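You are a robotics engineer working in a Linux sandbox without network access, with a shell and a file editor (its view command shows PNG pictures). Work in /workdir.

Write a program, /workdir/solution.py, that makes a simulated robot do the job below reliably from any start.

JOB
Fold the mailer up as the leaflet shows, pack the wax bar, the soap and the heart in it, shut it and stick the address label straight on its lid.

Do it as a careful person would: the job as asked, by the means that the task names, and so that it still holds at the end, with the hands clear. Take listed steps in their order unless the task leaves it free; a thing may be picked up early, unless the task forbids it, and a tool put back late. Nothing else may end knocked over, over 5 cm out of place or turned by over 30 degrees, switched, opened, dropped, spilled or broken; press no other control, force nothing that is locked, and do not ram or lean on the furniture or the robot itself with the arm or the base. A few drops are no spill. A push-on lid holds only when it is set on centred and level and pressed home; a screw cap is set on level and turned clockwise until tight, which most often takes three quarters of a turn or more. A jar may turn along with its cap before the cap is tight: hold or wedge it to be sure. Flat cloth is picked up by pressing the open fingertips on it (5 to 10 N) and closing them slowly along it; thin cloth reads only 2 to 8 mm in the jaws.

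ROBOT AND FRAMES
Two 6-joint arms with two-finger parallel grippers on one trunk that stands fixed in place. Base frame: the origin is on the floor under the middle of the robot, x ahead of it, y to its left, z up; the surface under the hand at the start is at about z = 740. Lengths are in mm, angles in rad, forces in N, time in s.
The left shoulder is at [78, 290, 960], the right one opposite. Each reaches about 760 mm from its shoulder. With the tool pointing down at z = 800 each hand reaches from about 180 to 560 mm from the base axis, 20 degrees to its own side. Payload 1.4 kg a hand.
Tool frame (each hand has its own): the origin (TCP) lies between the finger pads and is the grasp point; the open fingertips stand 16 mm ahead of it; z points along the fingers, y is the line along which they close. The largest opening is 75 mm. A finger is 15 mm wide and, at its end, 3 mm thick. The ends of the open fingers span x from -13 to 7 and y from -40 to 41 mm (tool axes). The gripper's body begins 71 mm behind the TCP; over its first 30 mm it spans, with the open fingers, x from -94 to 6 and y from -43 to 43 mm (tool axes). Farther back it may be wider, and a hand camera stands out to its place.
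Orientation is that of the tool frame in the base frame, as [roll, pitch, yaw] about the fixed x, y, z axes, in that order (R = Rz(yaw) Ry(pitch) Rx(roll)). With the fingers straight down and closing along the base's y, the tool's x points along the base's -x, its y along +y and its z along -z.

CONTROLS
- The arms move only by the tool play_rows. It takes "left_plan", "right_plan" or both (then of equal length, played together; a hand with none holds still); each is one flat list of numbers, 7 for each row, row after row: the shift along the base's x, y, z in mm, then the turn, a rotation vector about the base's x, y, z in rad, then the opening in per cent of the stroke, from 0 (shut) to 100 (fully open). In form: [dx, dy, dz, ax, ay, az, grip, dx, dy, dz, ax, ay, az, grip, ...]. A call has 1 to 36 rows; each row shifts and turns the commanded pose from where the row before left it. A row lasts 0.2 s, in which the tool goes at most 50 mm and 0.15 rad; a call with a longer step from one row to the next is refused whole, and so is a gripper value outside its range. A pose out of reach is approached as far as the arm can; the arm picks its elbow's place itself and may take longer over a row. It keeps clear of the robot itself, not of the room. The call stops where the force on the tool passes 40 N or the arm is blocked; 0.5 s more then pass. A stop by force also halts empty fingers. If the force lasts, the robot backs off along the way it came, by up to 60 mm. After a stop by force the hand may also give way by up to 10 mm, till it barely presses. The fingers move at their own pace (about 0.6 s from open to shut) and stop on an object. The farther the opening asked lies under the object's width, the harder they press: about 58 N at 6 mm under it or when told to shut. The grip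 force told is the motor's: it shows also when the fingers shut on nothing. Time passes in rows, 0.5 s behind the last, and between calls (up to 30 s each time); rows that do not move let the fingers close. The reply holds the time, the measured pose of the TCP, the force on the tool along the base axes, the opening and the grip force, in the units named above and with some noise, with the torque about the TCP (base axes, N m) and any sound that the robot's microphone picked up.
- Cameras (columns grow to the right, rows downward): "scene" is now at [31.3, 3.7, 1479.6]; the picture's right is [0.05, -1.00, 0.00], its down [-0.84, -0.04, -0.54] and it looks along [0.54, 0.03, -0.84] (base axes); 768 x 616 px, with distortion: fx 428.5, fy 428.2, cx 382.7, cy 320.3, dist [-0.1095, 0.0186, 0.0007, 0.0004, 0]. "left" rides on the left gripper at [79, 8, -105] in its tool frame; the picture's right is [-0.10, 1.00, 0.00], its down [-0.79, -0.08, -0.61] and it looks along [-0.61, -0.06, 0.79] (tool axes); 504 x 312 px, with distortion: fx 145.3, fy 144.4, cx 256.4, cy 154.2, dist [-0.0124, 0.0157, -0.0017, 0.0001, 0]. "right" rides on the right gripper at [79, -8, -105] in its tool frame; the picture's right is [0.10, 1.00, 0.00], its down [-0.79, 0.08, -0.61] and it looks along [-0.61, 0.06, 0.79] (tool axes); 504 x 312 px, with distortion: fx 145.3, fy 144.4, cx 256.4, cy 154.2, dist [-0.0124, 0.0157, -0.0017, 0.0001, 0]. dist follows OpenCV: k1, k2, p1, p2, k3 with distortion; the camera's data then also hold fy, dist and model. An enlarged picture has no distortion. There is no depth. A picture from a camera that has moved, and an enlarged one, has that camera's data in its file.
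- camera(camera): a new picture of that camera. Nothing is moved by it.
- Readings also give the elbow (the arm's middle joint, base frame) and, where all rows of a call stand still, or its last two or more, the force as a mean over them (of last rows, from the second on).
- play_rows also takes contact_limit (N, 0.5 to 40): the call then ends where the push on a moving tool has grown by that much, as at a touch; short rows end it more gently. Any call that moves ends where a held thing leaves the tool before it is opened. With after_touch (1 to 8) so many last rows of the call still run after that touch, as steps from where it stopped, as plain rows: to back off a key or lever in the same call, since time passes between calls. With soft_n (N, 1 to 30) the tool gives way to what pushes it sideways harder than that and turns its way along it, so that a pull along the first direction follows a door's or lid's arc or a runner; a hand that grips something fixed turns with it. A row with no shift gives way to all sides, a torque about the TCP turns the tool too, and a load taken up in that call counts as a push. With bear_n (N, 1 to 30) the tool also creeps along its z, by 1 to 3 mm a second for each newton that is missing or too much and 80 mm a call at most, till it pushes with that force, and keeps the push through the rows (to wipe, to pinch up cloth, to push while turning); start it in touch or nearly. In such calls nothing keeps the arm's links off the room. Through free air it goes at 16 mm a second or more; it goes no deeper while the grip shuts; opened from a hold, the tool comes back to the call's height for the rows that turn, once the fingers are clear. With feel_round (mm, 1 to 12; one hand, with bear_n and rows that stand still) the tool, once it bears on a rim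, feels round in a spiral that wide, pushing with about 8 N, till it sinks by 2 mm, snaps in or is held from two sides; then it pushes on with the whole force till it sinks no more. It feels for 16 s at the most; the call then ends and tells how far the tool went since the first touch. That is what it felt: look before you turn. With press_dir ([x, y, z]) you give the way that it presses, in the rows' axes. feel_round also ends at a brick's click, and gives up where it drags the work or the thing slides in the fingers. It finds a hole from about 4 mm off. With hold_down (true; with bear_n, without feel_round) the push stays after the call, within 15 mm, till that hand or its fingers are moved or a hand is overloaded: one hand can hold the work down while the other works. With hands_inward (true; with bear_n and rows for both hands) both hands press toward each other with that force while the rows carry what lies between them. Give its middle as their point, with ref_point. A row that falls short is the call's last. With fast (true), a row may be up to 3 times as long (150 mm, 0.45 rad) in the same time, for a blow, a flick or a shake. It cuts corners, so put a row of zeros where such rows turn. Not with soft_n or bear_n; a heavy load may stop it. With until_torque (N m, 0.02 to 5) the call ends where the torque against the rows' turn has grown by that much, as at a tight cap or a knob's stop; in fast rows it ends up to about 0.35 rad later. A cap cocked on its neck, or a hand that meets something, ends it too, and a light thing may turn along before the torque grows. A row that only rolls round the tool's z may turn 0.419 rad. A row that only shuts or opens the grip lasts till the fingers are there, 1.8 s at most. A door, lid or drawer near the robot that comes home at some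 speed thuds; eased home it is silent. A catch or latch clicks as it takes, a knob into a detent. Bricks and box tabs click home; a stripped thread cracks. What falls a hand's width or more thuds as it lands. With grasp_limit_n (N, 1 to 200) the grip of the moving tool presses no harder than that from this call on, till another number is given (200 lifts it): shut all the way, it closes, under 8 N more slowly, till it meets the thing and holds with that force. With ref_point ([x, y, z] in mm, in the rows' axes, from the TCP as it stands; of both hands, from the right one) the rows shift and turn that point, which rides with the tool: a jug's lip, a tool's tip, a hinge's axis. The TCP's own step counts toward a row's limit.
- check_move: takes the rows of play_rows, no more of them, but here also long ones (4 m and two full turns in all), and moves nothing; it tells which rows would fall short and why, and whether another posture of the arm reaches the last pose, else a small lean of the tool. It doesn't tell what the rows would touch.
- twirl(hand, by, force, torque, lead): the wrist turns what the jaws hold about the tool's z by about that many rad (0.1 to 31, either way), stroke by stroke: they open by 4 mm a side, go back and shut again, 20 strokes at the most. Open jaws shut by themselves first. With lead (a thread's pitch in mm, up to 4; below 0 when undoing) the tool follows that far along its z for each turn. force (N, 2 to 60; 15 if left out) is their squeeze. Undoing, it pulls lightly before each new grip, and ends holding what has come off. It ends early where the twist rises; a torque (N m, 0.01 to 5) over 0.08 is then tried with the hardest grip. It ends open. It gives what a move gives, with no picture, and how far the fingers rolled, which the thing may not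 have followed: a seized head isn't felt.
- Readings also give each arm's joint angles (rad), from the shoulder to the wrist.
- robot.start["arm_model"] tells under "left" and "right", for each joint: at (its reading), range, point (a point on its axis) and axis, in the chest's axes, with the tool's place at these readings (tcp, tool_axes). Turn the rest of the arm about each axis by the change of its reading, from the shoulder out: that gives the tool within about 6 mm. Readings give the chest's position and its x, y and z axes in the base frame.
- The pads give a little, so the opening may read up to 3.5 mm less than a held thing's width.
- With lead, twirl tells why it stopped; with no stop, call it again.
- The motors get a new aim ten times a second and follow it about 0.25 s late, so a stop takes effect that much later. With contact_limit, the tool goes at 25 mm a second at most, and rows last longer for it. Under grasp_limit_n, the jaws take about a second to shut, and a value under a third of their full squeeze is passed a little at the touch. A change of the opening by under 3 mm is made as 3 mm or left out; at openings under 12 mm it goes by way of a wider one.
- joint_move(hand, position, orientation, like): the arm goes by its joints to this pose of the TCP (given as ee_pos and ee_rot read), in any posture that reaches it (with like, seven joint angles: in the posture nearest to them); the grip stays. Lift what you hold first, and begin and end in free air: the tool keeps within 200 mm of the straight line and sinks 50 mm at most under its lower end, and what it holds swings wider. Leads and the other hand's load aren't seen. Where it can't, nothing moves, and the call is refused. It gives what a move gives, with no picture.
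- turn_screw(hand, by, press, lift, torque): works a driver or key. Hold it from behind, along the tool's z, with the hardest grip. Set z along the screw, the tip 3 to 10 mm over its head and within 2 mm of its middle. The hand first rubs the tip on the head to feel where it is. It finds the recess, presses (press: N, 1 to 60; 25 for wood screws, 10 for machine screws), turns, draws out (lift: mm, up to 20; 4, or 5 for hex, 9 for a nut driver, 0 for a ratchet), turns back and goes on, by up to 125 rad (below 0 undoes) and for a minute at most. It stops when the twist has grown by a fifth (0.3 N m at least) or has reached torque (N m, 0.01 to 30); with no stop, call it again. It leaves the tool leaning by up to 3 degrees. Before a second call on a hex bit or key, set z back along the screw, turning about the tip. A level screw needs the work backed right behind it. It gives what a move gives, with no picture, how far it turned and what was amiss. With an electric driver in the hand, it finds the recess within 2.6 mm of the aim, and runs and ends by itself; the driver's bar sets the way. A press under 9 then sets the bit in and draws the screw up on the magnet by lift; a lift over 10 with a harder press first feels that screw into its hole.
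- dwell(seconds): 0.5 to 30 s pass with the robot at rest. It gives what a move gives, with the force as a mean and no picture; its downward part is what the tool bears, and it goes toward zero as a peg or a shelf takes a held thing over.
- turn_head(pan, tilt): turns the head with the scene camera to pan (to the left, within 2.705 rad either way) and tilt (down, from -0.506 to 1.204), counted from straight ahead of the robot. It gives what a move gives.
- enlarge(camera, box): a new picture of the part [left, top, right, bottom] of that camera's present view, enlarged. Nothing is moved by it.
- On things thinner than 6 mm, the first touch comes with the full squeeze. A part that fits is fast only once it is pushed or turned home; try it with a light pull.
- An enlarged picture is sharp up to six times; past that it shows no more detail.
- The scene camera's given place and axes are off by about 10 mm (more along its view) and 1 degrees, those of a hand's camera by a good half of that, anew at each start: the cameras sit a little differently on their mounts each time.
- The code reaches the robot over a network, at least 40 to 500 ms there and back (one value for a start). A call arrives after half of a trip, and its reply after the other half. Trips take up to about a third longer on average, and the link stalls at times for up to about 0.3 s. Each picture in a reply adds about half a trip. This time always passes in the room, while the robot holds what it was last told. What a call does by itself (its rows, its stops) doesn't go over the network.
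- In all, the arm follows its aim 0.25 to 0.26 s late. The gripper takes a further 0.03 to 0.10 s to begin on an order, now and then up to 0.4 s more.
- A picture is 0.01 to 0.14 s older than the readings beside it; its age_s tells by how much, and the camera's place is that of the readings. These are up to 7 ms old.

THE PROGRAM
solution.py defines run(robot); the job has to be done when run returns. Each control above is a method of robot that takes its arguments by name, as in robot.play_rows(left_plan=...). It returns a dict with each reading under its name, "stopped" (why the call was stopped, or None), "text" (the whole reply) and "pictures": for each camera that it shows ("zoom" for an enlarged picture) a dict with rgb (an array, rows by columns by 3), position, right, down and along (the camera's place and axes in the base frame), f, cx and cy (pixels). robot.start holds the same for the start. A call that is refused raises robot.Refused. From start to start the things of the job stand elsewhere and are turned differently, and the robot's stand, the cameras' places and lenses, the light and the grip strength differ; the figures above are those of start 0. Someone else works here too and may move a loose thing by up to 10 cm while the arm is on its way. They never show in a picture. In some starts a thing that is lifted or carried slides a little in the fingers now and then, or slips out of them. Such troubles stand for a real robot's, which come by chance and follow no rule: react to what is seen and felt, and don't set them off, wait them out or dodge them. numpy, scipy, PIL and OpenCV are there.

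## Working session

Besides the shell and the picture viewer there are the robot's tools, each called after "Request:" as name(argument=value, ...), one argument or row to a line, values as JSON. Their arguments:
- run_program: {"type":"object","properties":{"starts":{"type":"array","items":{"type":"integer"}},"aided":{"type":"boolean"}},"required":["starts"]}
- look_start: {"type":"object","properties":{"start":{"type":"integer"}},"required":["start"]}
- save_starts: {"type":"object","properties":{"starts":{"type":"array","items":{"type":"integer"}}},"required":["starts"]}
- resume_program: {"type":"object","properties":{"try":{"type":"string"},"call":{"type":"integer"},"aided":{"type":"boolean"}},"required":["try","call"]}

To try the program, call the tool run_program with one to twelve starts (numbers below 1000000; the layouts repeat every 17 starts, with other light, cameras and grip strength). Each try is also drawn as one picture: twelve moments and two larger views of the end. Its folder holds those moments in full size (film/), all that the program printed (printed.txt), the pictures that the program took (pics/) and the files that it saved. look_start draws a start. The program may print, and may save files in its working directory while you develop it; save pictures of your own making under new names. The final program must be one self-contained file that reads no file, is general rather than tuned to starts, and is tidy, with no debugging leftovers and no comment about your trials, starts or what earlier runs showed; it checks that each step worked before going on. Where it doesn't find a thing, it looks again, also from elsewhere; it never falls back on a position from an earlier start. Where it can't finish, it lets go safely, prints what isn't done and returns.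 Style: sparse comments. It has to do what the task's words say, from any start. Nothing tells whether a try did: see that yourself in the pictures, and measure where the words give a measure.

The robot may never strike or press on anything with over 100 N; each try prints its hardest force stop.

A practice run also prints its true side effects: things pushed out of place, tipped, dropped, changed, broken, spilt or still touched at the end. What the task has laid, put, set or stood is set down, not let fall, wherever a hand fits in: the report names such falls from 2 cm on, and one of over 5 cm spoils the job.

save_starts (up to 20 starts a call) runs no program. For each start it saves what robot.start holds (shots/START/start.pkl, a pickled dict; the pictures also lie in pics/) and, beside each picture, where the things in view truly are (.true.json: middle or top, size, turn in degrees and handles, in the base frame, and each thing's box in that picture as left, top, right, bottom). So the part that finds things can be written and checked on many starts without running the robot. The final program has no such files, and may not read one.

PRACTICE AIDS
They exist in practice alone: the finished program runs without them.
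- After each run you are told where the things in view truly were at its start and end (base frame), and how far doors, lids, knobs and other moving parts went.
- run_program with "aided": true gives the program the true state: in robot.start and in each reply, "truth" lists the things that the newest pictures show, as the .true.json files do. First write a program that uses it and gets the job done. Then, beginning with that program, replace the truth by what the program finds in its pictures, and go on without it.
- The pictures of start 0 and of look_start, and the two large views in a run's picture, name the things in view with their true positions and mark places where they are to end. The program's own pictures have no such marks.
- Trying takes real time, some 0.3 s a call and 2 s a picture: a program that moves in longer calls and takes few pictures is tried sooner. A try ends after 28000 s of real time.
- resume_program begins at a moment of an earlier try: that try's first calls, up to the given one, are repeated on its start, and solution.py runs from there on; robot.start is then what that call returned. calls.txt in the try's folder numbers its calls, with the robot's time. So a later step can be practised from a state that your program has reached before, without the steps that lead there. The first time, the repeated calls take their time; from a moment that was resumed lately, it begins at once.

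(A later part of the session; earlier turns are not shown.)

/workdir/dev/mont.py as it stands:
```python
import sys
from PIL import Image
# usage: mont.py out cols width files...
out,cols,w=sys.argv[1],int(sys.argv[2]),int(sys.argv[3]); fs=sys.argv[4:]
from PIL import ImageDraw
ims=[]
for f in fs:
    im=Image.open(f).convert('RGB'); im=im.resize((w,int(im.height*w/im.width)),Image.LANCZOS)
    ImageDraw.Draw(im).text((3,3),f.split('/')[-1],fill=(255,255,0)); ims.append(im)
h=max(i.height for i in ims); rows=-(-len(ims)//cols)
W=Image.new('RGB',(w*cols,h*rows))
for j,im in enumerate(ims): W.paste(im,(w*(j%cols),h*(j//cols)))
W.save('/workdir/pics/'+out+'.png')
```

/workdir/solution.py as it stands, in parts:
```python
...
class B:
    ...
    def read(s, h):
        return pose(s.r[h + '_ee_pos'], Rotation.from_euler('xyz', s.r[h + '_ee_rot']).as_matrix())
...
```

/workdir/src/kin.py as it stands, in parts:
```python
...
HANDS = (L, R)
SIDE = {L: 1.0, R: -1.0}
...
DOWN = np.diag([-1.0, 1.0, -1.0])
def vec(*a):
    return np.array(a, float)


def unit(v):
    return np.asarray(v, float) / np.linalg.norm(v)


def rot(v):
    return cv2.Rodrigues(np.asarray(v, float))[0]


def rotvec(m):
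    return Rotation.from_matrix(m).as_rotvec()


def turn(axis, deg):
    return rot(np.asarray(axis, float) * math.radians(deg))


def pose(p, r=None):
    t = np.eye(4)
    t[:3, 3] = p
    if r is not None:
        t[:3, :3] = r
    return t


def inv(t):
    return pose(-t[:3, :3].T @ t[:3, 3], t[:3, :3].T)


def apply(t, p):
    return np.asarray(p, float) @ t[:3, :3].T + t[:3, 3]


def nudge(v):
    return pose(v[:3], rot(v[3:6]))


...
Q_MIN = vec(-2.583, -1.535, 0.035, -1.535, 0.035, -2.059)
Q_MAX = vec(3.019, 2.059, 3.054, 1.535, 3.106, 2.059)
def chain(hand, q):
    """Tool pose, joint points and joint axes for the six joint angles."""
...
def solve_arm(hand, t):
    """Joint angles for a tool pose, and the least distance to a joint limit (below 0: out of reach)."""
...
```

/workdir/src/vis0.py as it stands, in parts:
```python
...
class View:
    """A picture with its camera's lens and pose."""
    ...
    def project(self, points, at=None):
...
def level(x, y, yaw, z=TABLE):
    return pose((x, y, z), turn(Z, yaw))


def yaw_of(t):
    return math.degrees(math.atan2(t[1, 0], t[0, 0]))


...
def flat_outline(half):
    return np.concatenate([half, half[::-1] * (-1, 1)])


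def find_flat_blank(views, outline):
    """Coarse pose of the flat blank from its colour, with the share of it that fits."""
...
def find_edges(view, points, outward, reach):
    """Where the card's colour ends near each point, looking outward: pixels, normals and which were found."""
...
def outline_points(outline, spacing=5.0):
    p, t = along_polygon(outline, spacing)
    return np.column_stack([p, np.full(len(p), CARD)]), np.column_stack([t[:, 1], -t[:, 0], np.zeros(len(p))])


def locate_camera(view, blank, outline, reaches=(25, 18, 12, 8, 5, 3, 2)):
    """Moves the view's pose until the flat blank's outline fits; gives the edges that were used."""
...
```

View /workdir/pics/a.png

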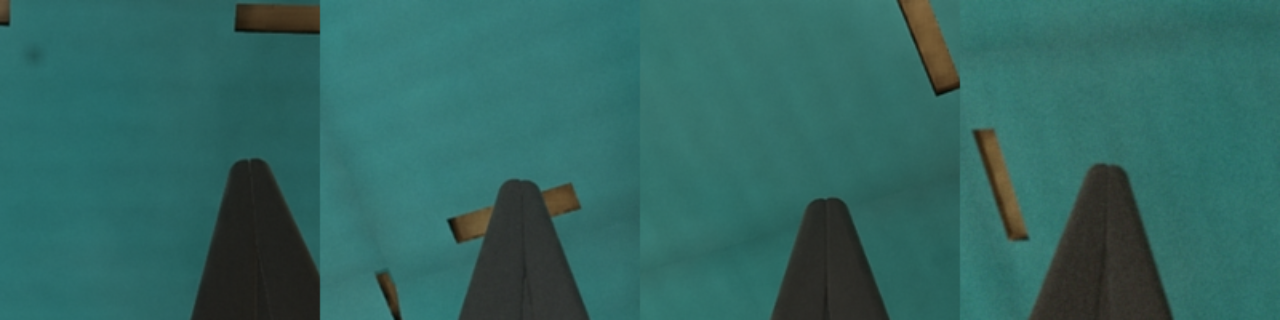

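```bash
cd /workdir; cat > src/blank.py <<'E'


# Half of the flat mailer in its own frame: x to its right, y toward the lid, origin in the middle of the floor.
HALF = vec((10, -121.3), (95, -121.3), (95, -119.5), (124, -117.5), (149.5, -104), (149.5, -66), (146.5, -63),
           (96, -63), (96, -59), (105, -60.1), (161.3, -60.1), (161.3, -56), (229, -53), (229, 53), (161.3, 56),
           (161.3, 60.1), (105, 60.1), (96, 59), (96, 63), (146.5, 63), (149.5, 66), (149.5, 104), (124, 117.5),
           (95, 119.5), (95, 122), (88, 124), (97, 126.6), (106.5, 131), (115, 138), (123, 146), (132.2, 158.6),
           (141, 173.8), (141, 211), (87.5, 230), (87.5, 237), (82.5, 237), (82.2, 272), (80.2, 281), (75, 288),
           (68, 292), (59, 293.5))
OUTLINE = flat_outline(HALF)
E
cat > src/rig.py <<'E'


# Hand poses are those of the fingertips' end, 16 mm ahead of the TCP.
TIP = pose((0, 0, 16.0))
DEG = math.pi / 180
PARK = {h: pose((240, 450 * SIDE[h], 960), turn(Z, 35 * SIDE[h]) @ DOWN) for h in HANDS}


class GiveUp(Exception):
    pass


def frame(z, y):
    z = unit(z)
    y = unit(y - z * np.dot(y, z))
    return np.column_stack([np.cross(y, z), y, z])


def blend(a, b, s):
    return pose(a[:3, 3] * (1 - s) + b[:3, 3] * s, rot(rotvec(b[:3, :3] @ a[:3, :3].T) * s) @ a[:3, :3])


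def shifted(t, d):
    return pose(t[:3, 3] + d, t[:3, :3])


class Arm:
    """One arm's true kinematics: joint offsets, sag, the base's and the camera's mounting."""

    SPREAD = vec(1, 2, 2, 5, 2, 1.5, 25, 6, 10, 1, 1, 1, 3, 3, 3, 1.5, 1.5, 1.5, 0.1, 0.1, 0.3, 0.5)
    EXPECTED = np.concatenate([np.zeros(18), (0.03, -0.05, 0.5, 1.0)])

    def __init__(self, hand):
        self.hand = hand
        self.x = self.EXPECTED.copy()
        self.mount = None
        self.shots = []
        self.tip_ray = None

    def load(self, q):
        t, p, a = chain(self.hand, q)
        masses = ((1.2, (p[1] + p[2]) / 2), (1.0, (p[2] + p[3]) / 2), (0.45, p[4]), (0.4, p[5]), (0.7, apply(t, (-40, 0, -90))))
        m, c = vec(*[m for m, _ in masses]), vec(*[c for _, c in masses])
        return vec(*[9.81e-3 * np.cross(m[j - 1:] @ (c[j - 1:] - p[j]), -Z) @ a[j] for j in range(1, 5)])

    def base(self, x):
        foot = pose((60, 300 * SIDE[self.hand], 919))
        return foot @ nudge(np.concatenate([x[6:9], x[9:12] * DEG])) @ inv(foot)

    def slack(self, x, load):
        return (x[:6] + np.concatenate([[0], x[18:22] * load, [0]])) * DEG

    def tip(self, q, x=None, load=None):
        x = self.x if x is None else x
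        return self.base(x) @ chain(self.hand, q + self.slack(x, self.load(q) if load is None else load))[0] @ TIP

    def lens(self, x=None):
        x = self.x if x is None else x
        return self.mount @ nudge(np.concatenate([x[12:15], x[15:18] * DEG]))

    def joints(self, t):
        """Joint readings that put the fingertips at t, and the room left to the joints' limits."""
        q, room = solve_arm(self.hand, inv(self.base(self.x)) @ t @ inv(TIP))
        q = q - self.slack(self.x, self.load(q))
        return q, min(room + 0.1 if room > -0.1 and q[2] > 0.25 else room, (q - Q_MIN).min(), (Q_MAX - q).min())

    def command(self, t):
        return chain(self.hand, self.joints(t)[0])[0]

    def fit(self):
        def error(x):
            lens, out = self.lens(x), [0.5 * (x - self.EXPECTED) / self.SPREAD]
            for q, load, seen, _ in self.shots:
                t, s = self.tip(q, x, load), seen @ inv(lens)
                out += [t[:3, 3] - s[:3, 3], cv2.Rodrigues(t[:3, :3] @ s[:3, :3].T)[0].ravel() * 3 / DEG]
            if self.tip_ray is not None:
                v = apply(inv(lens), (5.5, 0, 0))
                out.append((v[:2] - self.tip_ray * v[2]) * (3, 1))
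            return np.concatenate(out)

        fit = optimize.least_squares(error, self.x, loss="soft_l1", x_scale=self.SPREAD, max_nfev=12)
        self.x = fit.x
        return np.linalg.norm(fit.fun[22:22 + 6 * len(self.shots)].reshape(-1, 6), axis=1)


class Rig:
    """Moves both hands to true poses and takes pictures whose cameras are placed truly."""

    def __init__(self, robot):
        self.robot = robot
        self.reply = robot.start
        self.arm = {h: Arm(h) for h in HANDS}
        self.sent = {h: self.reading(h) for h in HANDS}
        self.goal = {h: self.at(h) for h in HANDS}
        self.gap = {h: robot.start[h + "_grip_width"] for h in HANDS}
        self.scene_fix = np.eye(4)
        self.scene = None
        self.sounds = ""
        for h in HANDS:
            self.arm[h].mount = inv(self.reading(h) @ TIP) @ View(robot.start["pictures"][h]).given

    def reading(self, hand):
        return pose(self.reply[hand + "_ee_pos"], Rotation.from_euler("xyz", self.reply[hand + "_ee_rot"]).as_matrix())

    def joints(self, hand):
        return solve_arm(hand, self.reading(hand))[0]

    def at(self, hand):
        return self.arm[hand].tip(self.joints(hand))

    def lag(self, hand):
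        return self.at(hand)[:3, 3] - self.goal[hand][:3, 3]

    def width(self, hand):
        return self.reply[hand + "_grip_width"]

    def force(self, hand):
        return vec(*self.reply[hand + "_force"])

    def move(self, left=None, right=None, step=30.0, swing=0.13, **options):
        """Plays waypoints, each a pose, a (pose, gap) pair or None to wait. Tells whether it ran to its end."""
        paths = {h: p if isinstance(p, list) else [p] for h, p in ((L, left), (R, right)) if p is not None}
        here, gap, rows = {h: self.goal[h] for h in paths}, dict(self.gap), []
        for i in range(max(map(len, paths.values()))):
            there = {}
            for h, path in paths.items():
                w = path[min(i, len(path) - 1)]
                if isinstance(w, tuple):
                    w, gap[h] = w
                there[h] = here[h] if w is None else w
            n = max(max(np.linalg.norm(there[h][:3, 3] - here[h][:3, 3]) / step,
                        np.linalg.norm(rotvec(there[h][:3, :3] @ here[h][:3, :3].T)) / swing) for h in paths)
            n = max(1, math.ceil(n - 1e-6))
            rows += [{h: (blend(here[h], there[h], (k + 1) / n), gap[h]) for h in paths} for k in range(n)]
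            here = there
        return self.play(rows, **options)

    def play(self, rows, **options):
        hands, last, steps = list(rows[0]), dict(self.sent), []
        for row in rows:
            aim = {h: self.arm[h].command(row[h][0]) for h in hands}
            d = {h: np.concatenate([aim[h][:3, 3] - last[h][:3, 3], rotvec(aim[h][:3, :3] @ last[h][:3, :3].T)]) for h in hands}
            n = math.ceil(max(max(np.linalg.norm(v[:3]) / 49, np.linalg.norm(v[3:]) / 0.147, 1e-3) for v in d.values()))
            for k in range(n):
                steps.append({h: (d[h] / n, blend(last[h], aim[h], (k + 1) / n), *row[h]) for h in hands})
            last = aim
        for i in range(0, len(steps), 36):
            part = steps[i:i + 36]
            plans = {h + "_plan": [float(v) for s in part for v in (*s[h][0], np.clip(s[h][3] / 0.75, 0, 100))] for h in hands}
            self.heard(self.robot.play_rows(**plans, **options))
            for h in hands:
                _, self.sent[h], self.goal[h], self.gap[h] = part[-1][h]
            if self.reply["stopped"]:
                for h in hands:
                    self.sent[h], self.goal[h] = self.reading(h), self.at(h)
                return False
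        return True

    def heard(self, reply):
        self.reply = reply
        self.sounds += " ".join(s for s in reply["text"].split("\n") if "click" in s or "thud" in s)

    def grip(self, hand, gap, **options):
        self.move(**{hand: [(None, gap)]}, **options)

    def scene_view(self):
        self.scene = View(self.robot.camera(camera="scene")["pictures"]["scene"])
        self.scene.pose = self.scene.given @ self.scene_fix
        return self.scene

    def close_up(self, point, radius):
        s = self.scene
        uv = s.project(point)
        half = radius * s.f[0] / np.linalg.norm(point - s.pose[:3, 3]) * vec(1, s.h / s.w)
        box = np.clip(np.concatenate([uv - half, uv + half]), 0, (s.w, s.h, s.w, s.h))
        view = View(self.robot.enlarge(camera="scene", box=[int(v) for v in box])["pictures"]["zoom"])
        view.pose = s.pose
        return view

    def hand_view(self, hand, box=None):
        if box is None:
            view = View(self.robot.camera(camera=hand)["pictures"][hand])
        else:
            view = View(self.robot.enlarge(camera=hand, box=box)["pictures"]["zoom"])
        view.pose = self.at(hand) @ self.arm[hand].lens()
        return view

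    def look_at(self, point):
        d = point - vec(30, 0, 1480)
        pan, tilt = math.atan2(d[1], d[0]), math.atan2(-d[2], math.hypot(d[0], d[1]))
        self.heard(self.robot.turn_head(pan=pan, tilt=min(tilt, 1.2)))
        return self.scene_view()
E
cat > src/calib.py <<'E'


def fingertip_ray(view):
    """Direction to the end of the shut fingers in an enlarged picture of their own camera."""
    grey = view.rgb.astype(np.float32)
    dark = (np.abs(view.tint) < 0.12 * grey.mean(2) + 5) & (grey.max(2) < 110) & ~view.wood
    labels, _ = ndimage.label(ndimage.binary_opening(dark, np.ones((7, 7))))
    rows = np.bincount(labels[-3][labels[-3] > 0], minlength=2)
    ys, xs = np.nonzero(labels == rows.argmax())
    if not rows.any() or ys.min() < 5:
        return None
    top = ys < ys.min() + 25
    if not 15 < np.ptp(xs[top]) < 60:
        return None
    return (vec(xs[top].mean(), ys.min()) - view.c) / view.f


def survey_poses(hand, middle):
    s, out = SIDE[hand], []
    for dx, dy, z, lean_x, lean_y, spin in ((-20, 40, 190, 0, 25, 0), (-90, 110, 130, 40, 0, 30), (-110, 40, 120, 10, 10, -70),
                                            (40, 110, 120, 30, 15, -110), (90, 0, 120, -20, 35, -40), (-20, -90, 120, 15, 20, 10),
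                                            (-100, -30, 110, 0, 0, 50), (0, 90, 110, 25, 30, 60), (10, 20, 100, 0, 25, -10)):
        r = turn(X, -lean_x * s) @ turn(Y, -lean_y) @ turn(Z, spin * s) @ DOWN
        out.append(pose(middle + vec(dx, dy * s, z), r))
    return out


def calibrate_arm(rig, hand, blank):
    arm = rig.arm[hand]
    middle = apply(blank, (0, 50, 0))
    middle[:2] = np.clip(middle[:2], (390, -60), (470, 60))
    for t in survey_poses(hand, middle):
        if arm.joints(t)[1] < 0.03:
            continue
        rig.move(**{hand: (t, 0)}, step=45)
        view, q = rig.hand_view(hand), rig.joints(hand)
        if not arm.shots:
            view.pose = blank @ inv(find_flat_blank([view], OUTLINE)[0]) @ view.pose
        found = locate_camera(view, blank, OUTLINE, (25, 18, 12, 8, 5, 3, 2)[2 * (len(arm.shots) > 2):])
        if found is None or len(found[0]) < 70 or found[3] > 0.22:
            continue
        arm.shots.append((q, arm.load(q), view.pose, len(found[0])))
        if arm.tip_ray is None:
            arm.tip_ray = fingertip_ray(rig.hand_view(hand, [216, 120, 300, 172]))
        errors = arm.fit()
        rig.goal[hand] = arm.tip(solve_arm(hand, rig.sent[hand])[0])
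    rig.move(**{hand: [shifted(rig.goal[hand], (0, 0, 80)), PARK[hand]]}, step=45)
    return errors
E
cat > dev/dev.py <<'E'

import os, sys, pickle, traceback
np.set_printoptions(precision=1, suppress=True, linewidth=200)
LOG = open('log.txt', 'w')
def log(*a):
    print(*[round(float(v), 2) if isinstance(v, (float, np.floating)) else v for v in a], file=LOG, flush=True)

class Spy:
    def __init__(s, robot, n=0):
        s._r = robot; s.n = n; s.truth = robot.start.get('truth'); s.start = robot.start; s.Refused = robot.Refused; s.t = 0
    def __getattr__(s, k):
        f = getattr(s._r, k)
        def g(**kw):
            s.n += 1
            r = f(**kw)
            if r.get('truth'): s.truth = r['truth']
            s.t = r.get('time_s', s.t)
            if r.get('stopped'): log('   STOP', s.n, r['stopped'][:150])
            if k == 'play_rows':
                for l in r['text'].split('\n'):
                    if not l.startswith(('time_s', 'left_', 'right_', 'chest', 'head pan', 'left joints', 'right joints', 'stopped')): log('   TEXT', s.n, l[:170])
            return r
        return g

class _P(pickle.Pickler):
    def persistent_id(s, o):
        return 'robot' if isinstance(o, Spy) else None
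    def reducer_override(s, o):
        if type(o).__name__ in globals() and type(o) is globals()[type(o).__name__] and not isinstance(o, type) and type(o).__module__ == __name__:
            return (str, ('',)) if False else (np.void, (b'',)) if False else NotImplemented
        return NotImplemented

def _pack(o):
    if isinstance(o, Spy): return ('@robot',)
    if type(o) is globals().get(type(o).__name__) and type(o).__module__ == __name__ and hasattr(o, '__dict__'):
        return ('@obj', type(o).__name__, {k: _pack(v) for k, v in o.__dict__.items()})
    if isinstance(o, dict): return {k: _pack(v) for k, v in o.items() if k not in ('pictures',)}
    if isinstance(o, list): return [_pack(v) for v in o]
    return o
def _unpack(o, robot):
    if isinstance(o, tuple) and len(o) and isinstance(o[0], str) and o[0] == '@robot': return robot
    if isinstance(o, tuple) and len(o) and isinstance(o[0], str) and o[0] == '@obj':
        x = object.__new__(globals()[o[1]]); x.__dict__.update({k: _unpack(v, robot) for k, v in o[2].items()}); return x
    if isinstance(o, dict): return {k: _unpack(v, robot) for k, v in o.items()}
    if isinstance(o, list): return [_unpack(v, robot) for v in o]
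    return o
def checkpoint(name, state, spy):
    log('CHECKPOINT', name, 'call', spy.n, 't', spy.t)
    pickle.dump((spy.n, _pack(state)), open(f'cp_{name}.pkl', 'wb'))
def restore(path, robot):
    n, st = pickle.load(open('/workdir/runs/' + path, 'rb')); spy = Spy(robot, n)
    return _unpack(st, spy), spy
def angles(spy):
    return {t['name'].replace('mailer ', '').replace('left', 'L').replace('right', 'R').replace(' wall', ''): round(t['now']) for t in spy.truth or [] if 'now' in t and abs(t['now']) > .6}, [(t['centre'], t['yaw'], t['tilt']) for t in spy.truth or [] if t['name'] == 'mailer']
def show(rig, tag, B=None, hands=HANDS):
    Bi = inv(B) if B is not None else np.eye(4)
    log(rig.robot.n, tag, *[f"{h[0].upper()}{apply(Bi, rig.at(h)[:3,3])} e{Bi[:3,:3]@rig.lag(h)} f{Bi[:3,:3]@rig.force(h)} g{rig.width(h)}" for h in hands])
_k = [0]
def snap(rig, p, rad=200, tag=''):
    v = rig.close_up(np.asarray(p, float), rad); log(rig.robot.n, '  snap', _k[0], tag, *angles(rig.robot)); cv2.imwrite(f's{_k[0]:02d}.jpg', v.rgb[..., ::-1]); _k[0] += 1
    return v
def hsnap(rig, h, box=None):
    v = rig.hand_view(h, box); log(rig.robot.n, '  hsnap', _k[0], *angles(rig.robot)); cv2.imwrite(f's{_k[0]:02d}.jpg', v.rgb[..., ::-1]); _k[0] += 1
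    return v
E
python3 - <<'E'
s=open('/workdir/dev/dev.py').read()
a=s.index('class _P(');b=s.index('def _pack')
open('/workdir/dev/dev.py','w').write(s[:a]+s[b:])
E
cat > dev/e3.py <<'E'
def run(robot):
    robot=Spy(robot); rig=Rig(robot)
    rig.move((PARK[L],0),(PARK[R],0),step=45)
    v=rig.look_at(vec(450,0,740))
    blank,sc=find_flat_blank([v],OUTLINE)
    v=rig.close_up(apply(blank,(0,60,0)),340); r=locate_camera(v,blank,OUTLINE,(30,20,12,8,5,3,3))
    d=v.given[:3,3]-v.pose[:3,3]; 
    rig.scene_fix=inv(v.given)@v.pose; rig.scene.pose=v.pose; log(sc,len(r[0]),r[3],d,blank[:3,3],yaw_of(blank))
    for h in HANDS:
        t=time.process_time(); e=calibrate_arm(rig,h,blank); log(h,e,[s[3] for s in rig.arm[h].shots],rig.arm[h].x,rig.arm[h].tip_ray,time.process_time()-t)
    checkpoint('cal',[rig,blank],robot)
    B=blank
    for h in HANDS:
      for p in [(0,0),(-100*SIDE[h],-150 if 0 else 0),(-260*SIDE[h],0)]:
        t=pose(apply(B,(*p,0)),turn(Z,-40*SIDE[h])@DOWN)
        rig.move(**{h:[shifted(t,(0,0,60)),shifted(t,(0,0,15))]}); show(rig,'above',B,[h])
        for z in (5,0,-5,-10,-15):
            rig.move(**{h:shifted(t,(0,0,z))}); show(rig,z,B,[h])
        rig.move(**{h:shifted(t,(0,0,60))})
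      rig.move(**{h:PARK[h]})
E
cat > dev/b.sh <<'E'
#!/bin/bash
cd /workdir; cat src/kin.py src/vis0.py src/blank.py src/rig.py src/calib.py dev/dev.py "$@" > solution.py; python3 -m py_compile solution.py
E
chmod +x dev/b.sh; dev/b.sh dev/e3.py
```

```text
(no output)
```

Request:
run_program(
  starts=[9],
  aided=true,
)

```text
start 9: the program ran to its end; ended at 121 s after 86 calls; force stops 0; side effects: none; picture: runs/006_start9/film.png
truly, at the start (base frame, mm): mailer middle [396.0, -48.0, 741.0], turned -78.0 degrees; wax bar middle [411.0, 388.0, 748.0], turned -70.0 degrees; mailer inside top [400.0, -48.0, 743.0], turned -78.0 degrees; soap middle [561.0, 380.0, 748.0], turned -51.0 degrees; heart middle [442.0, 232.0, 748.0], turned -10.0 degrees; address label middle [577.0, -362.0, 815.0], turned -81.0 degrees; mailer left inner wall middle [354.0, 146.0, 741.0], turned to 0.0 degrees (shut 90.0, open 0.0); mailer left wall top middle [361.0, 113.0, 741.0], turned to 0.0 degrees (shut 90.0, open 0.0); mailer left outer wall middle [368.0, 79.0, 741.0], turned to -0.0 degrees (shut 90.0, open 0.0); mailer left front ear middle [283.0, 51.0, 741.0], turned to -0.0 degrees (shut 90.0, open 0.0); mailer left back ear middle [457.0, 89.0, 741.0], turned to 0.0 degrees (shut 90.0, open 0.0); mailer right inner wall middle [438.0, -243.0, 741.0], turned to 0.0 degrees (shut 90.0, open 0.0); mailer right front ear middle [334.0, -186.0, 741.0], turned to -0.0 degrees (shut 90.0, open 0.0); mailer left lid wing middle [549.0, 97.0, 741.0], turned to 0.0 degrees (shut 90.0, open 0.0); mailer right wall top middle [430.0, -210.0, 741.0], turned to 0.0 degrees (shut 90.0, open 0.0); mailer right outer wall middle [423.0, -176.0,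 741.0], turned to -0.0 degrees (shut 90.0, open 0.0)
truly, at the end (base frame, mm): mailer middle [396.0, -48.0, 741.0], turned -78.0 degrees; wax bar middle [411.0, 388.0, 748.0], turned -70.0 degrees; mailer inside top [400.0, -48.0, 743.0], turned -78.0 degrees; soap middle [561.0, 380.0, 748.0], turned -51.0 degrees; heart middle [442.0, 232.0, 748.0], turned -10.0 degrees; address label middle [577.0, -362.0, 815.0], turned -81.0 degrees; mailer right front ear middle [334.0, -186.0, 742.0], turned to 0.0 degrees (shut 90.0, open 0.0); mailer right inner wall middle [438.0, -243.0, 741.0], turned to 0.0 degrees (shut 90.0, open 0.0); mailer right wall top middle [430.0, -210.0, 741.0], turned to 0.0 degrees (shut 90.0, open 0.0); mailer left inner wall middle [354.0, 146.0, 742.0], turned to -0.0 degrees (shut 90.0, open 0.0); mailer right outer wall middle [423.0, -176.0, 741.0], turned to -0.0 degrees (shut 90.0, open 0.0); mailer left wall top middle [361.0, 113.0, 742.0], turned to 0.0 degrees (shut 90.0, open 0.0); label feeder middle [617.0, -355.0, 777.0], turned -81.0 degrees
truly, parts that move: mailer left inner wall turns from 90 (shut) to 0 (open) degrees: 0 at the start, 0 to 0 on the way, -0 at the end; mailer left wall top turns from 90 (shut) to 0 (open) degrees: 0 at the start, 0 to 0 on the way, 0 at the end; mailer left outer wall turns from 90 (shut) to 0 (open) degrees: -0 at the start, -0 to -0 on the way, 0 at the end; mailer left front ear turns from 90 (shut) to 0 (open) degrees: -0 at the start, -0 to -0 on the way, 0 at the end; mailer left back ear turns from 90 (shut) to 0 (open) degrees: 0 at the start, 0 to 0 on the way, 0 at the end; mailer right inner wall turns from 90 (shut) to 0 (open) degrees: 0 at the start, 0 to 0 on the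 way, 0 at the end; mailer right front ear turns from 90 (shut) to 0 (open) degrees: -0 at the start, -0 to -0 on the way, 0 at the end; mailer left lid wing turns from 90 (shut) to 0 (open) degrees: 0 at the start, 0 to 0 on the way, 0 at the end
```

```bash
cd /workdir; d=$(ls -d runs/* | tail -1); echo $d; cat $d/log.txt; tail -2 $d/calls.txt
```

```text
runs/006_start9
0.96 276 0.19 [-11.   -2.1  -1.1] [404. -48. 740.] -78.0
left [0.7 1.3 1.5 0.5 1.2 1.4 1.1 0.8] [173, 189, 149, 190, 134, 196, 135, 173] [ -0.2  -0.7   1.2  -0.3  -1.8  -4.2   9.8  -0.6  -2.7   0.2  -1.    0.3 -10.    2.6  -2.   -0.1  -0.3  -0.7   0.1  -0.1   0.3   0.5] [ 0.1 -0.1] 2.04
right [0.7 0.5 1.1 0.9 0.9 1.2 1.4 1.3 0.9] [165, 208, 178, 175, 108, 135, 176, 155, 145] [ 0.1 -0.5  0.3  3.8  0.7  1.3 25.6  0.5 -6.7  0.  -1.   0.1 -4.6 -0.8 -0.1  0.1 -0.2 -0.3  0.1  0.   0.4  0.5] [ 0.  -0.1] 2.1
CHECKPOINT cal call 42 t 63.8
43 above L[-1.6 -1.2  9.7] e[-1.6 -1.2 -5.3] f[2.8 2.3 0.6] g0.0
44 5 L[-0.5 -0.5  4.4] e[-0.5 -0.5 -0.6] f[-0.2  0.2 -1.1] g0.0
45 0 L[0.1 0.  3.1] e[0.1 0.  3.1] f[2.1 1.2 1.8] g0.0
46 -5 L[ 0.2 -0.2  2.8] e[ 0.2 -0.2  7.8] f[-3.2 -1.9  1.9] g0.0
47 -10 L[ 0.3 -0.5  2.5] e[ 0.3 -0.5 12.5] f[-0.8  0.6  3.8] g0.0
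48 -15 L[ 0.4 -0.5  2.4] e[ 0.4 -0.5 17.4] f[0.3 0.9 6.5] g0.0
50 above L[-97.6   0.   17.9] e[2.4 0.  2.9] f[-3.6 -3.   0.4] g0.0
51 5 L[-98.3   0.8   7.2] e[1.7 0.8 2.2] f[-0.1 -0.3 -0.1] g0.0
52 0 L[-98.    0.2   2.6] e[2.  0.2 2.6] f[-1.4 -1.6  1.5] g0.0
53 -5 L[-97.9   0.3   2.4] e[2.1 0.3 7.4] f[-1.4 -1.2  2.3] g0.0
54 -10 L[-97.6   0.    2.2] e[ 2.4  0.  12.2] f[-1.3 -1.3  5.2] g0.0
55 -15 L[-97.8   0.2   2.1] e[ 2.2  0.2 17.1] f[-0.3 -1.1  7.4] g0.0
57 above L[-259.5   -1.    16.4] e[ 0.5 -1.   1.4] f[-0.4 -1.1  1.2] g0.0
58 5 L[-259.2   -0.8    6.8] e[ 0.8 -0.8  1.8] f[-0.8  0.5  0.3] g0.0
59 0 L[-259.1    0.     1.5] e[0.9 0.  1.5] f[-0.5 -0.6  0.9] g0.0
60 -5 L[-259.     0.1   -0.7] e[1.  0.1 4.3] f[0.4 0.3 5.2] g0.0
61 -10 L[-259.2    0.1   -1. ] e[0.8 0.1 9. ] f[ 0.5 -1.5  5.7] g0.0
62 -15 L[-258.4   -0.3   -1.3] e[ 1.6 -0.3 13.7] f[-1.  -3.6 12.5] g0.0
65 above R[ 0.   3.  18.8] e[0.  3.  3.8] f[-2.1  2.   0.8] g0.0
66 5 R[0.4 2.3 8.3] e[0.4 2.3 3.3] f[ 0.8 -2.8  0.4] g0.0
67 0 R[-0.   3.   2.5] e[-0.   3.   2.5] f[ 1.3 -3.4  1.5] g0.0
68 -5 R[-0.3  2.9  2.3] e[-0.3  2.9  7.3] f[ 0.8 -0.2  3.3] g0.0
69 -10 R[-0.1  3.   1.9] e[-0.1  3.  11.9] f[ 1.2 -0.1  6.2] g0.0
70 -15 R[-0.4  2.9  1.5] e[-0.4  2.9 16.5] f[0.3 0.5 7.4] g0.0
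72 above R[98.9  0.7 19.3] e[-1.1  0.7  4.3] f[-0.4  0.1  0.5] g0.0
73 5 R[99.6  0.4  9.2] e[-0.4  0.4  4.2] f[ 0.5 -3.7  1.3] g0.0
74 0 R[99.2  0.6  2.5] e[-0.8  0.6  2.5] f[-0.1 -1.   1.4] g0.0
75 -5 R[99.3  0.7  2.2] e[-0.7  0.7  7.2] f[ 0.7 -1.9  3.9] g0.0
76 -10 R[99.3  1.2  1.9] e[-0.7  1.2 11.9] f[ 0.5 -2.6  6.7] g0.0
77 -15 R[99.4  1.1  1.5] e[-0.6  1.1 16.5] f[-0.9 -2.   7.8] g0.0
79 above R[262.4  -1.2  17.9] e[ 2.4 -1.2  2.9] f[-0.9 -1.1  1.1] g0.0
80 5 R[262.4  -1.2   8.3] e[ 2.4 -1.2  3.3] f[0.5 0.2 1.9] g0.0
81 0 R[262.3  -1.4   3.3] e[ 2.3 -1.4  3.3] f[ 0.5 -0.6 -0.6] g0.0
82 -5 R[261.5  -0.9  -0.5] e[ 1.5 -0.9  4.5] f[ 0.2 -1.1  2.6] g0.0
83 -10 R[261.6  -0.9  -0.8] e[ 1.6 -0.9  9.2] f[ 0.1 -1.6  3.8] g0.0
84 -15 R[260.9  -0.7  -1.2] e[ 0.9 -0.7 13.8] f[-1.  -1.7  5.7] g0.0
85 118.0 s play_rows
86 120.8 s play_rows
```

```bash
cd /workdir; sed -i 's/25, 6, 10, 1, 1, 1, 3, 3, 3, 1.5, 1.5, 1.5,/25, 6, 10, 1, 1, 1, 5, 5, 5, 0.7, 0.7, 0.7,/' src/rig.py
cat > dev/e4.py <<'E'
def run(robot):
    (rig,B),robot=restore('006_start9/cp_cal.pkl',robot)
    W=lambda p,r: B@pose(p,r)
    hold=pose(apply(B,(30,0,0)),turn(Z,40)@turn(X,15)@DOWN)
    rig.move(right=[shifted(hold,(0,0,60)),shifted(hold,(0,0,-15))])
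    g=50
    def P(x,z,el=30):
        r=frame(vec(math.cos(el*DEG),0,-math.sin(el*DEG)),Z)
        best=max((r,r@turn(Z,180)),key=lambda r:rig.arm[L].joints(W((x,0,z+25),r))[1])
        low=best[:,1]*(-1 if best[2,1]>0 else 1)*(g/2+1)
        return W(vec(x,0,z)-low,best)
    log(rig.arm[L].joints(P(-245,0)))
    rig.move(left=[(P(-245,60),g),P(-245,5),P(-242,-3)]); show(rig,'down',B); snap(rig,apply(B,(-230,0,10)),70)
    for x in (-232,-224,-216,-205):
        rig.move(left=P(x,-3),step=4); show(rig,x,B); snap(rig,apply(B,(-220,0,10)),70)
    for z in (3,10,20):
        rig.move(left=P(-205,z),step=4); show(rig,z,B); snap(rig,apply(B,(-200,0,10)),100)
    rig.move(left=[P(-260,20),P(-260,60)]);  snap(rig,apply(B,(-200,0,10)),100)
E
dev/b.sh dev/e4.py; cat > dev/l.sh <<'E'
#!/bin/bash
# last run: log + montage of snaps.  l.sh cols width [glob]
cd /workdir; d=$(ls -d runs/* | tail -1); echo $d; cut -c1-230 $d/log.txt; python3 dev/mont.py a ${1:-4} ${2:-400} $d/${3:-s*}.jpg
E
chmod +x dev/l.sh
```

```text
(no output)
```

Request:
resume_program(
  try="runs/006_start9",
  call=42,
  aided=true,
)

```text
start 9: the program ran to its end; ended at 84 s after 19 calls; force stops 0; side effects: order box is still touched; picture: runs/007_start9/film.png
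truly, at the start (base frame, mm): mailer middle [396.0, -48.0, 741.0], turned -78.0 degrees; wax bar middle [411.0, 388.0, 748.0], turned -70.0 degrees; mailer inside top [400.0, -48.0, 743.0], turned -78.0 degrees; soap middle [561.0, 380.0, 748.0], turned -51.0 degrees; heart middle [442.0, 232.0, 748.0], turned -10.0 degrees; address label middle [577.0, -362.0, 815.0], turned -81.0 degrees; mailer left inner wall middle [354.0, 146.0, 741.0], turned to 0.0 degrees (shut 90.0, open 0.0); mailer left wall top middle [361.0, 113.0, 741.0], turned to 0.0 degrees (shut 90.0, open 0.0); mailer left outer wall middle [368.0, 79.0, 741.0], turned to -0.0 degrees (shut 90.0, open 0.0); mailer left front ear middle [283.0, 51.0, 741.0], turned to -0.0 degrees (shut 90.0, open 0.0); mailer left back ear middle [457.0, 89.0, 741.0], turned to 0.0 degrees (shut 90.0, open 0.0); mailer right inner wall middle [438.0, -243.0, 741.0], turned to 0.0 degrees (shut 90.0, open 0.0); mailer right front ear middle [334.0, -186.0, 741.0], turned to -0.0 degrees (shut 90.0, open 0.0); mailer left lid wing middle [549.0, 97.0, 741.0], turned to 0.0 degrees (shut 90.0, open 0.0); mailer right wall top middle [430.0, -210.0, 741.0], turned to 0.0 degrees (shut 90.0, open 0.0); mailer right outer wall middle [423.0, -176.0, 741.0], turned to -0.0 degrees (shut 90.0, open 0.0)
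truly, at the end (base frame, mm): mailer middle [399.0, -67.0, 741.0], turned -77.0 degrees; wax bar middle [411.0, 388.0, 748.0], turned -70.0 degrees; mailer inside top [403.0, -66.0, 743.0], turned -77.0 degrees; soap middle [561.0, 380.0, 748.0], turned -51.0 degrees; heart middle [447.0, 225.0, 748.0], turned -7.0 degrees; address label middle [577.0, -362.0, 815.0], turned -81.0 degrees; mailer back wall middle [487.0, -46.0, 741.0], turned to -0.0 degrees (shut 90.0, open 0.0); mailer front wall middle [311.0, -87.0, 742.0], turned to 0.0 degrees (shut 90.0, open 0.0); mailer right outer wall middle [429.0, -193.0, 742.0], turned to 0.0 degrees (shut 90.0, open 0.0); mailer left inner wall middle [354.0, 127.0, 742.0], turned to 0.1 degrees (shut 90.0, open 0.0); mailer right back ear middle [514.0, -164.0, 742.0], turned to 0.0 degrees (shut 90.0, open 0.0); mailer right front ear middle [340.0, -205.0, 742.0], turned to 0.0 degrees (shut 90.0, open 0.0); mailer left wall top middle [362.0, 94.0, 742.0], turned to 0.1 degrees (shut 90.0, open 0.0); mailer right wall top middle [437.0, -227.0, 742.0], turned to -0.0 degrees (shut 90.0, open 0.0); mailer left outer wall middle [370.0, 60.0, 742.0], turned to 0.0 degrees (shut 90.0, open 0.0); mailer left back ear middle [458.0, 72.0, 742.0], turned to 0.0 degrees (shut 90.0, open 0.0)
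truly, parts that move: mailer left inner wall turns from 90 (shut) to 0 (open) degrees: 0 at the start, 0 to 0.1 on the way, 0.1 at the end; mailer left wall top turns from 90 (shut) to 0 (open) degrees: 0 at the start, 0 to 0.1 on the way, 0.1 at the end; mailer left outer wall turns from 90 (shut) to 0 (open) degrees: -0 at the start, -0 to -0 on the way, 0 at the end; mailer left front ear turns from 90 (shut) to 0 (open) degrees: -0 at the start, -0 to -0 on the way, -0 at the end; mailer left back ear turns from 90 (shut) to 0 (open) degrees: 0 at the start, 0 to 0 on the way, 0 at the end; mailer right inner wall turns from 90 (shut) to 0 (open) degrees: 0 at the start, 0 to 0 on the way, -0 at the end; mailer right front ear turns from 90 (shut) to 0 (open) degrees: -0 at the start, -0 to -0 on the way, 0 at the end; mailer left lid wing turns from 90 (shut) to 0 (open) degrees: 0 at the start, 0 to 0 on the way, 0 at the end
```

```bash
cd /workdir; dev/l.sh 3 450
```

```text
runs/007_start9
(array([-0.1,  0.7,  2.2,  0.1,  0.6,  0.2]), np.float64(0.5184775873345324))
44 down L[-230.8   -0.9   23.7] e[-1.8 -0.9  4.2] f[-1.9 -1.9  4.6] g49.6 R[30.1  4.9  1.8] e[ 0.1  4.9 16.8] f[ 1.1 -0.4  7.6] g0.0
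45   snap 0  {} [([396.0, -48.0, 741.0], -78.0, 0)]
46 -232 L[-221.9    2.8   23.7] e[-2.9  2.8  4.2] f[-2.9 -0.4  4. ] g49.6 R[30.1  4.9  1.8] e[ 0.1  4.9 16.8] f[ 2.2 -0.2  7.2] g0.0
47   snap 1  {} [([396.0, -48.0, 741.0], -78.0, 0)]
48 -224 L[-215.     4.7   23.9] e[-4.   4.7  4.4] f[-4.6 -0.7  3.7] g49.6 R[30.1  4.9  1.8] e[ 0.1  4.9 16.8] f[ 0.7 -0.2  7.9] g0.0
49   snap 2  {} [([396.0, -48.0, 741.0], -78.0, 0)]
50 -216 L[-208.2    5.5   23.9] e[-5.2  5.5  4.4] f[-5.8  1.3  1.9] g49.6 R[32.6  4.9  1.8] e[ 2.6  4.9 16.8] f[3.2 0.2 7.5] g0.0
51   snap 3  {} [([397.0, -56.0, 741.0], -78.0, 0)]
52 -205 L[-197.2    5.5   23.8] e[-5.2  5.5  4.3] f[-4.9 -0.2  3.2] g49.6 R[35.7  5.2  1.8] e[ 5.7  5.2 16.8] f[ 2.5 -0.3  5.2] g0.0
53   snap 4  {} [([399.0, -66.0, 741.0], -77.0, 0)]
54 3 L[-196.6    1.7   24.2] e[-4.6  1.7 -1.3] f[-3.6  0.3  0.2] g49.6 R[35.4  5.5  1.8] e[ 5.4  5.5 16.8] f[ 1.5 -0.   6. ] g0.0
55   snap 5  {} [([399.0, -67.0, 741.0], -77.0, 0)]
56 10 L[-192.8    0.4   31.1] e[-0.8  0.4 -1.4] f[ 1.4  0.6 -1.1] g49.6 R[35.4  5.5  1.7] e[ 5.4  5.5 16.7] f[ 2.2 -0.4  7.1] g0.0
57   snap 6  {} [([399.0, -67.0, 741.0], -77.0, 0)]
58 20 L[-192.4   -0.1   41.2] e[-0.4 -0.1 -1.3] f[ 1.5  0.7 -1.7] g49.6 R[35.3  5.6  1.7] e[ 5.3  5.6 16.7] f[2.6 0.3 7.5] g0.0
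59   snap 7  {} [([399.0, -67.0, 741.0], -77.0, 0)]
61   snap 8  {} [([399.0, -67.0, 741.0], -77.0, 0)]
```

View /workdir/pics/a.png

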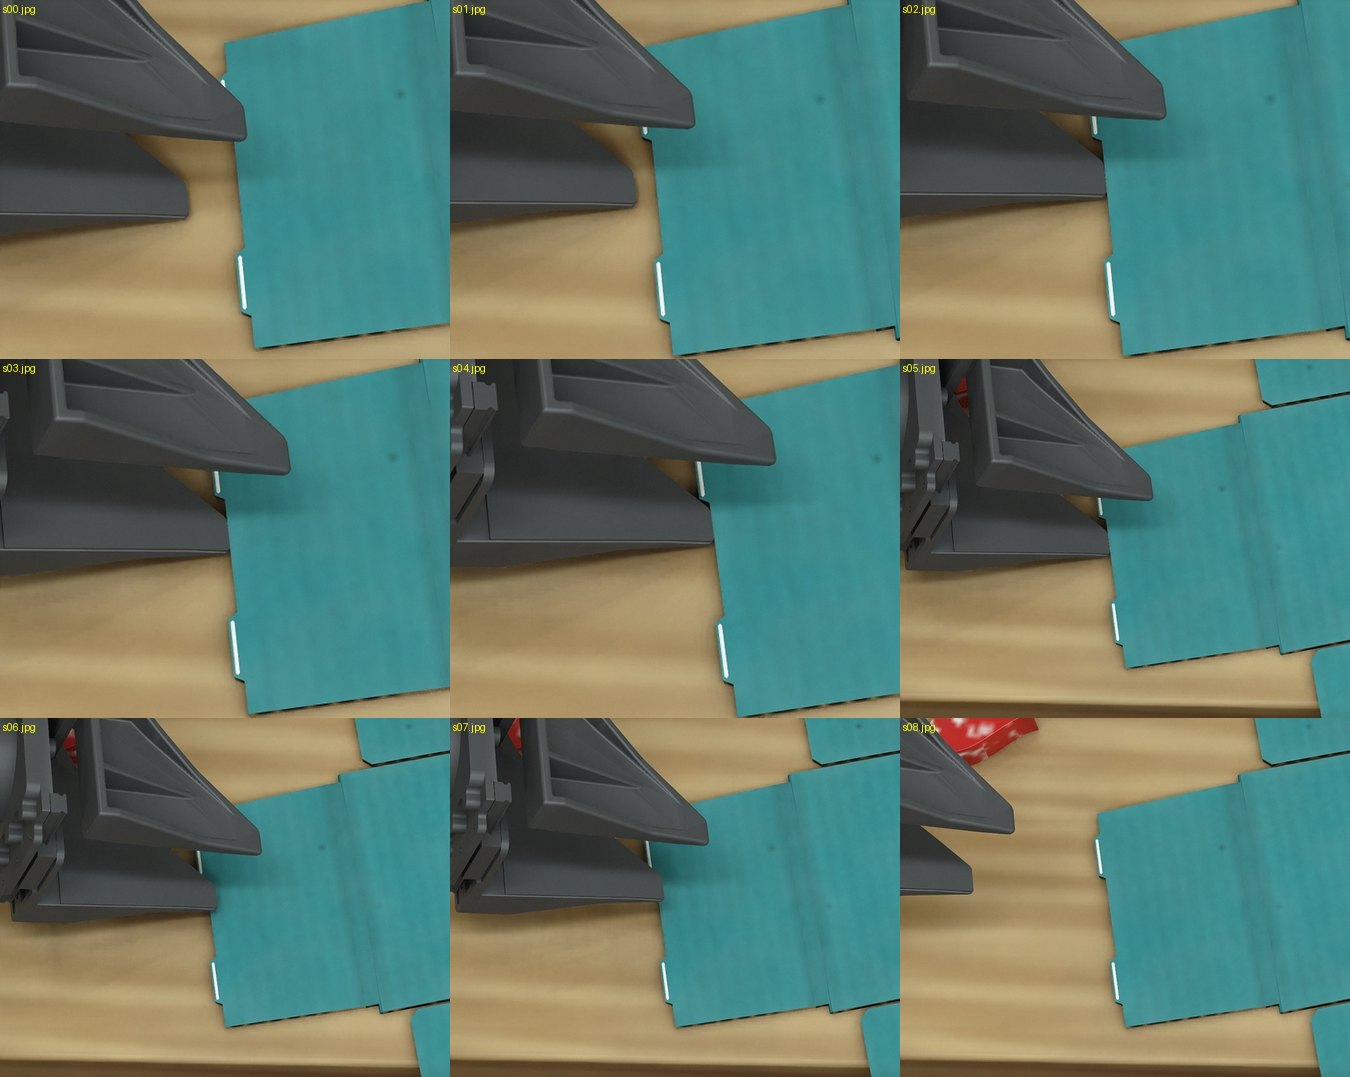

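```bash
cd /workdir; cat >> src/vis0.py <<'E'


def locate_flat(view, blank, outline, reaches=(20, 12, 6, 3, 3)):
    points, outward = outline_points(outline)
    for reach in reaches:
        uv, normal, ok = find_edges(view, apply(blank, points), outward @ blank[:3, :3].T, reach)
        if ok.sum() < 20:
            return None

        def error(x):
            return ((view.project(apply(blank @ level(*x, 0), points[ok])) - uv[ok]) * normal[ok]).sum(1)

        blank = blank @ level(*optimize.least_squares(error, np.zeros(3), loss="cauchy", f_scale=reach / 5, max_nfev=15).x, 0)
    return blank
E
cat > dev/e4.py <<'E'
def run(robot):
    (rig,B),robot=restore('006_start9/cp_cal.pkl',robot)
    hold=pose(apply(B,(-30,0,0)),turn(Z,-40)@turn(X,-15)@DOWN)
    rig.move(left=[shifted(hold,(0,0,60)),shifted(hold,(0,0,-45))])
    def P(x,z,el,g,y=0):
        r=frame(vec(-math.cos(el*DEG),0,-math.sin(el*DEG)),Z)
        best=max((r,r@turn(Z,180)),key=lambda r:rig.arm[R].joints(B@pose((x,0,z+25),r))[1])
        low=best[:,1]*(-1 if best[2,1]>0 else 1)*(g/2+1)
        return (B@pose(vec(x,y,z)-low,best),g)
    for el,g,y,push in ((30,50,0,8),(55,0,0,8),(30,50,31,8),(75,0,0,12)):
        rig.move(right=[P(245,60,el,g,y),P(245,5,el,g,y),P(240,-4,el,g,y)])
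        rig.move(right=[P(229-push,-4,el,g,y),P(229-push-3,12,el,g,y)],step=5); show(rig,(el,g,y),B); snap(rig,apply(B,(210,0,10)),90)
        rig.move(right=[P(200,25,el,g,y)],step=5); show(rig,'in',B); snap(rig,apply(B,(210,0,10)),90)
        rig.move(right=[P(260,25,el,g,y),P(260,60,el,g,y)]); v=snap(rig,apply(B,(100,0,10)),220)
        B=locate_flat(v,B,OUTLINE); log(B[:2,3],yaw_of(B))
E
dev/b.sh dev/e4.py
```

```text
(no output)
```

Request:
resume_program(
  try="runs/006_start9",
  call=42,
  aided=true,
)

```text
start 9: the program ran to its end; ended at 115 s after 31 calls; force stops 0; side effects: order box is still touched; picture: runs/008_start9/film.png
truly, at the start (base frame, mm): mailer middle [396.0, -48.0, 741.0], turned -78.0 degrees; wax bar middle [411.0, 388.0, 748.0], turned -70.0 degrees; mailer inside top [400.0, -48.0, 743.0], turned -78.0 degrees; soap middle [561.0, 380.0, 748.0], turned -51.0 degrees; heart middle [442.0, 232.0, 748.0], turned -10.0 degrees; address label middle [577.0, -362.0, 815.0], turned -81.0 degrees; mailer left inner wall middle [354.0, 146.0, 741.0], turned to 0.0 degrees (shut 90.0, open 0.0); mailer left wall top middle [361.0, 113.0, 741.0], turned to 0.0 degrees (shut 90.0, open 0.0); mailer left outer wall middle [368.0, 79.0, 741.0], turned to -0.0 degrees (shut 90.0, open 0.0); mailer left front ear middle [283.0, 51.0, 741.0], turned to -0.0 degrees (shut 90.0, open 0.0); mailer left back ear middle [457.0, 89.0, 741.0], turned to 0.0 degrees (shut 90.0, open 0.0); mailer right inner wall middle [438.0, -243.0, 741.0], turned to 0.0 degrees (shut 90.0, open 0.0); mailer right front ear middle [334.0, -186.0, 741.0], turned to -0.0 degrees (shut 90.0, open 0.0); mailer left lid wing middle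 [549.0, 97.0, 741.0], turned to 0.0 degrees (shut 90.0, open 0.0); mailer right wall top middle [430.0, -210.0, 741.0], turned to 0.0 degrees (shut 90.0, open 0.0); mailer right outer wall middle [423.0, -176.0, 741.0], turned to -0.0 degrees (shut 90.0, open 0.0)
truly, at the end (base frame, mm): mailer middle [396.0, -49.0, 741.0], turned -78.0 degrees; wax bar middle [411.0, 388.0, 748.0], turned -70.0 degrees; mailer inside top [400.0, -48.0, 743.0], turned -78.0 degrees; soap middle [561.0, 380.0, 748.0], turned -51.0 degrees; heart middle [442.0, 232.0, 748.0], turned -10.0 degrees; address label middle [577.0, -362.0, 815.0], turned -81.0 degrees; mailer back wall middle [484.0, -30.0, 741.0], turned to 0.0 degrees (shut 90.0, open 0.0); mailer left outer wall middle [368.0, 78.0, 741.0], turned to 0.0 degrees (shut 90.0, open 0.0); mailer front wall middle [308.0, -68.0, 741.0], turned to 0.0 degrees (shut 90.0, open 0.0); mailer left back ear middle [457.0, 89.0, 741.0], turned to 0.0 degrees (shut 90.0, open 0.0); mailer left front ear middle [283.0, 51.0, 741.0], turned to 0.0 degrees (shut 90.0, open 0.0); mailer left wall top middle [361.0, 113.0, 741.0], turned to -0.0 degrees (shut 90.0, open 0.0); mailer right outer wall middle [423.0, -176.0, 741.0], turned to 0.0 degrees (shut 90.0, open 0.0); mailer left inner wall middle [354.0, 146.0, 741.0], turned to -0.0 degrees (shut 90.0, open 0.0); mailer right back ear middle [508.0, -148.0, 741.0], turned to 0.0 degrees (shut 90.0, open 0.0); mailer lid middle [571.0, -11.0, 741.0], turned to -0.0 degrees (shut 90.0, open 0.0)
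truly, parts that move: mailer left inner wall turns from 90 (shut) to 0 (open) degrees: 0 at the start, 0 to 0 on the way, -0 at the end; mailer left wall top turns from 90 (shut) to 0 (open) degrees: 0 at the start, 0 to 0 on the way, -0 at the end; mailer left outer wall turns from 90 (shut) to 0 (open) degrees: -0 at the start, -0 to -0 on the way, 0 at the end; mailer left front ear turns from 90 (shut) to 0 (open) degrees: -0 at the start, -0 to -0 on the way, 0 at the end; mailer left back ear turns from 90 (shut) to 0 (open) degrees: 0 at the start, 0 to 0 on the way, 0 at the end; mailer right inner wall turns from 90 (shut) to 0 (open) degrees: 0 at the start, 0 to 0 on the way, 0 at the end; mailer right front ear turns from 90 (shut) to 0 (open) degrees: -0 at the start, -0 to -0 on the way, 0 at the end; mailer left lid wing turns from 90 (shut) to 0 (open) degrees: 0 at the start, 0 to 0 on the way, 0 at the end
```

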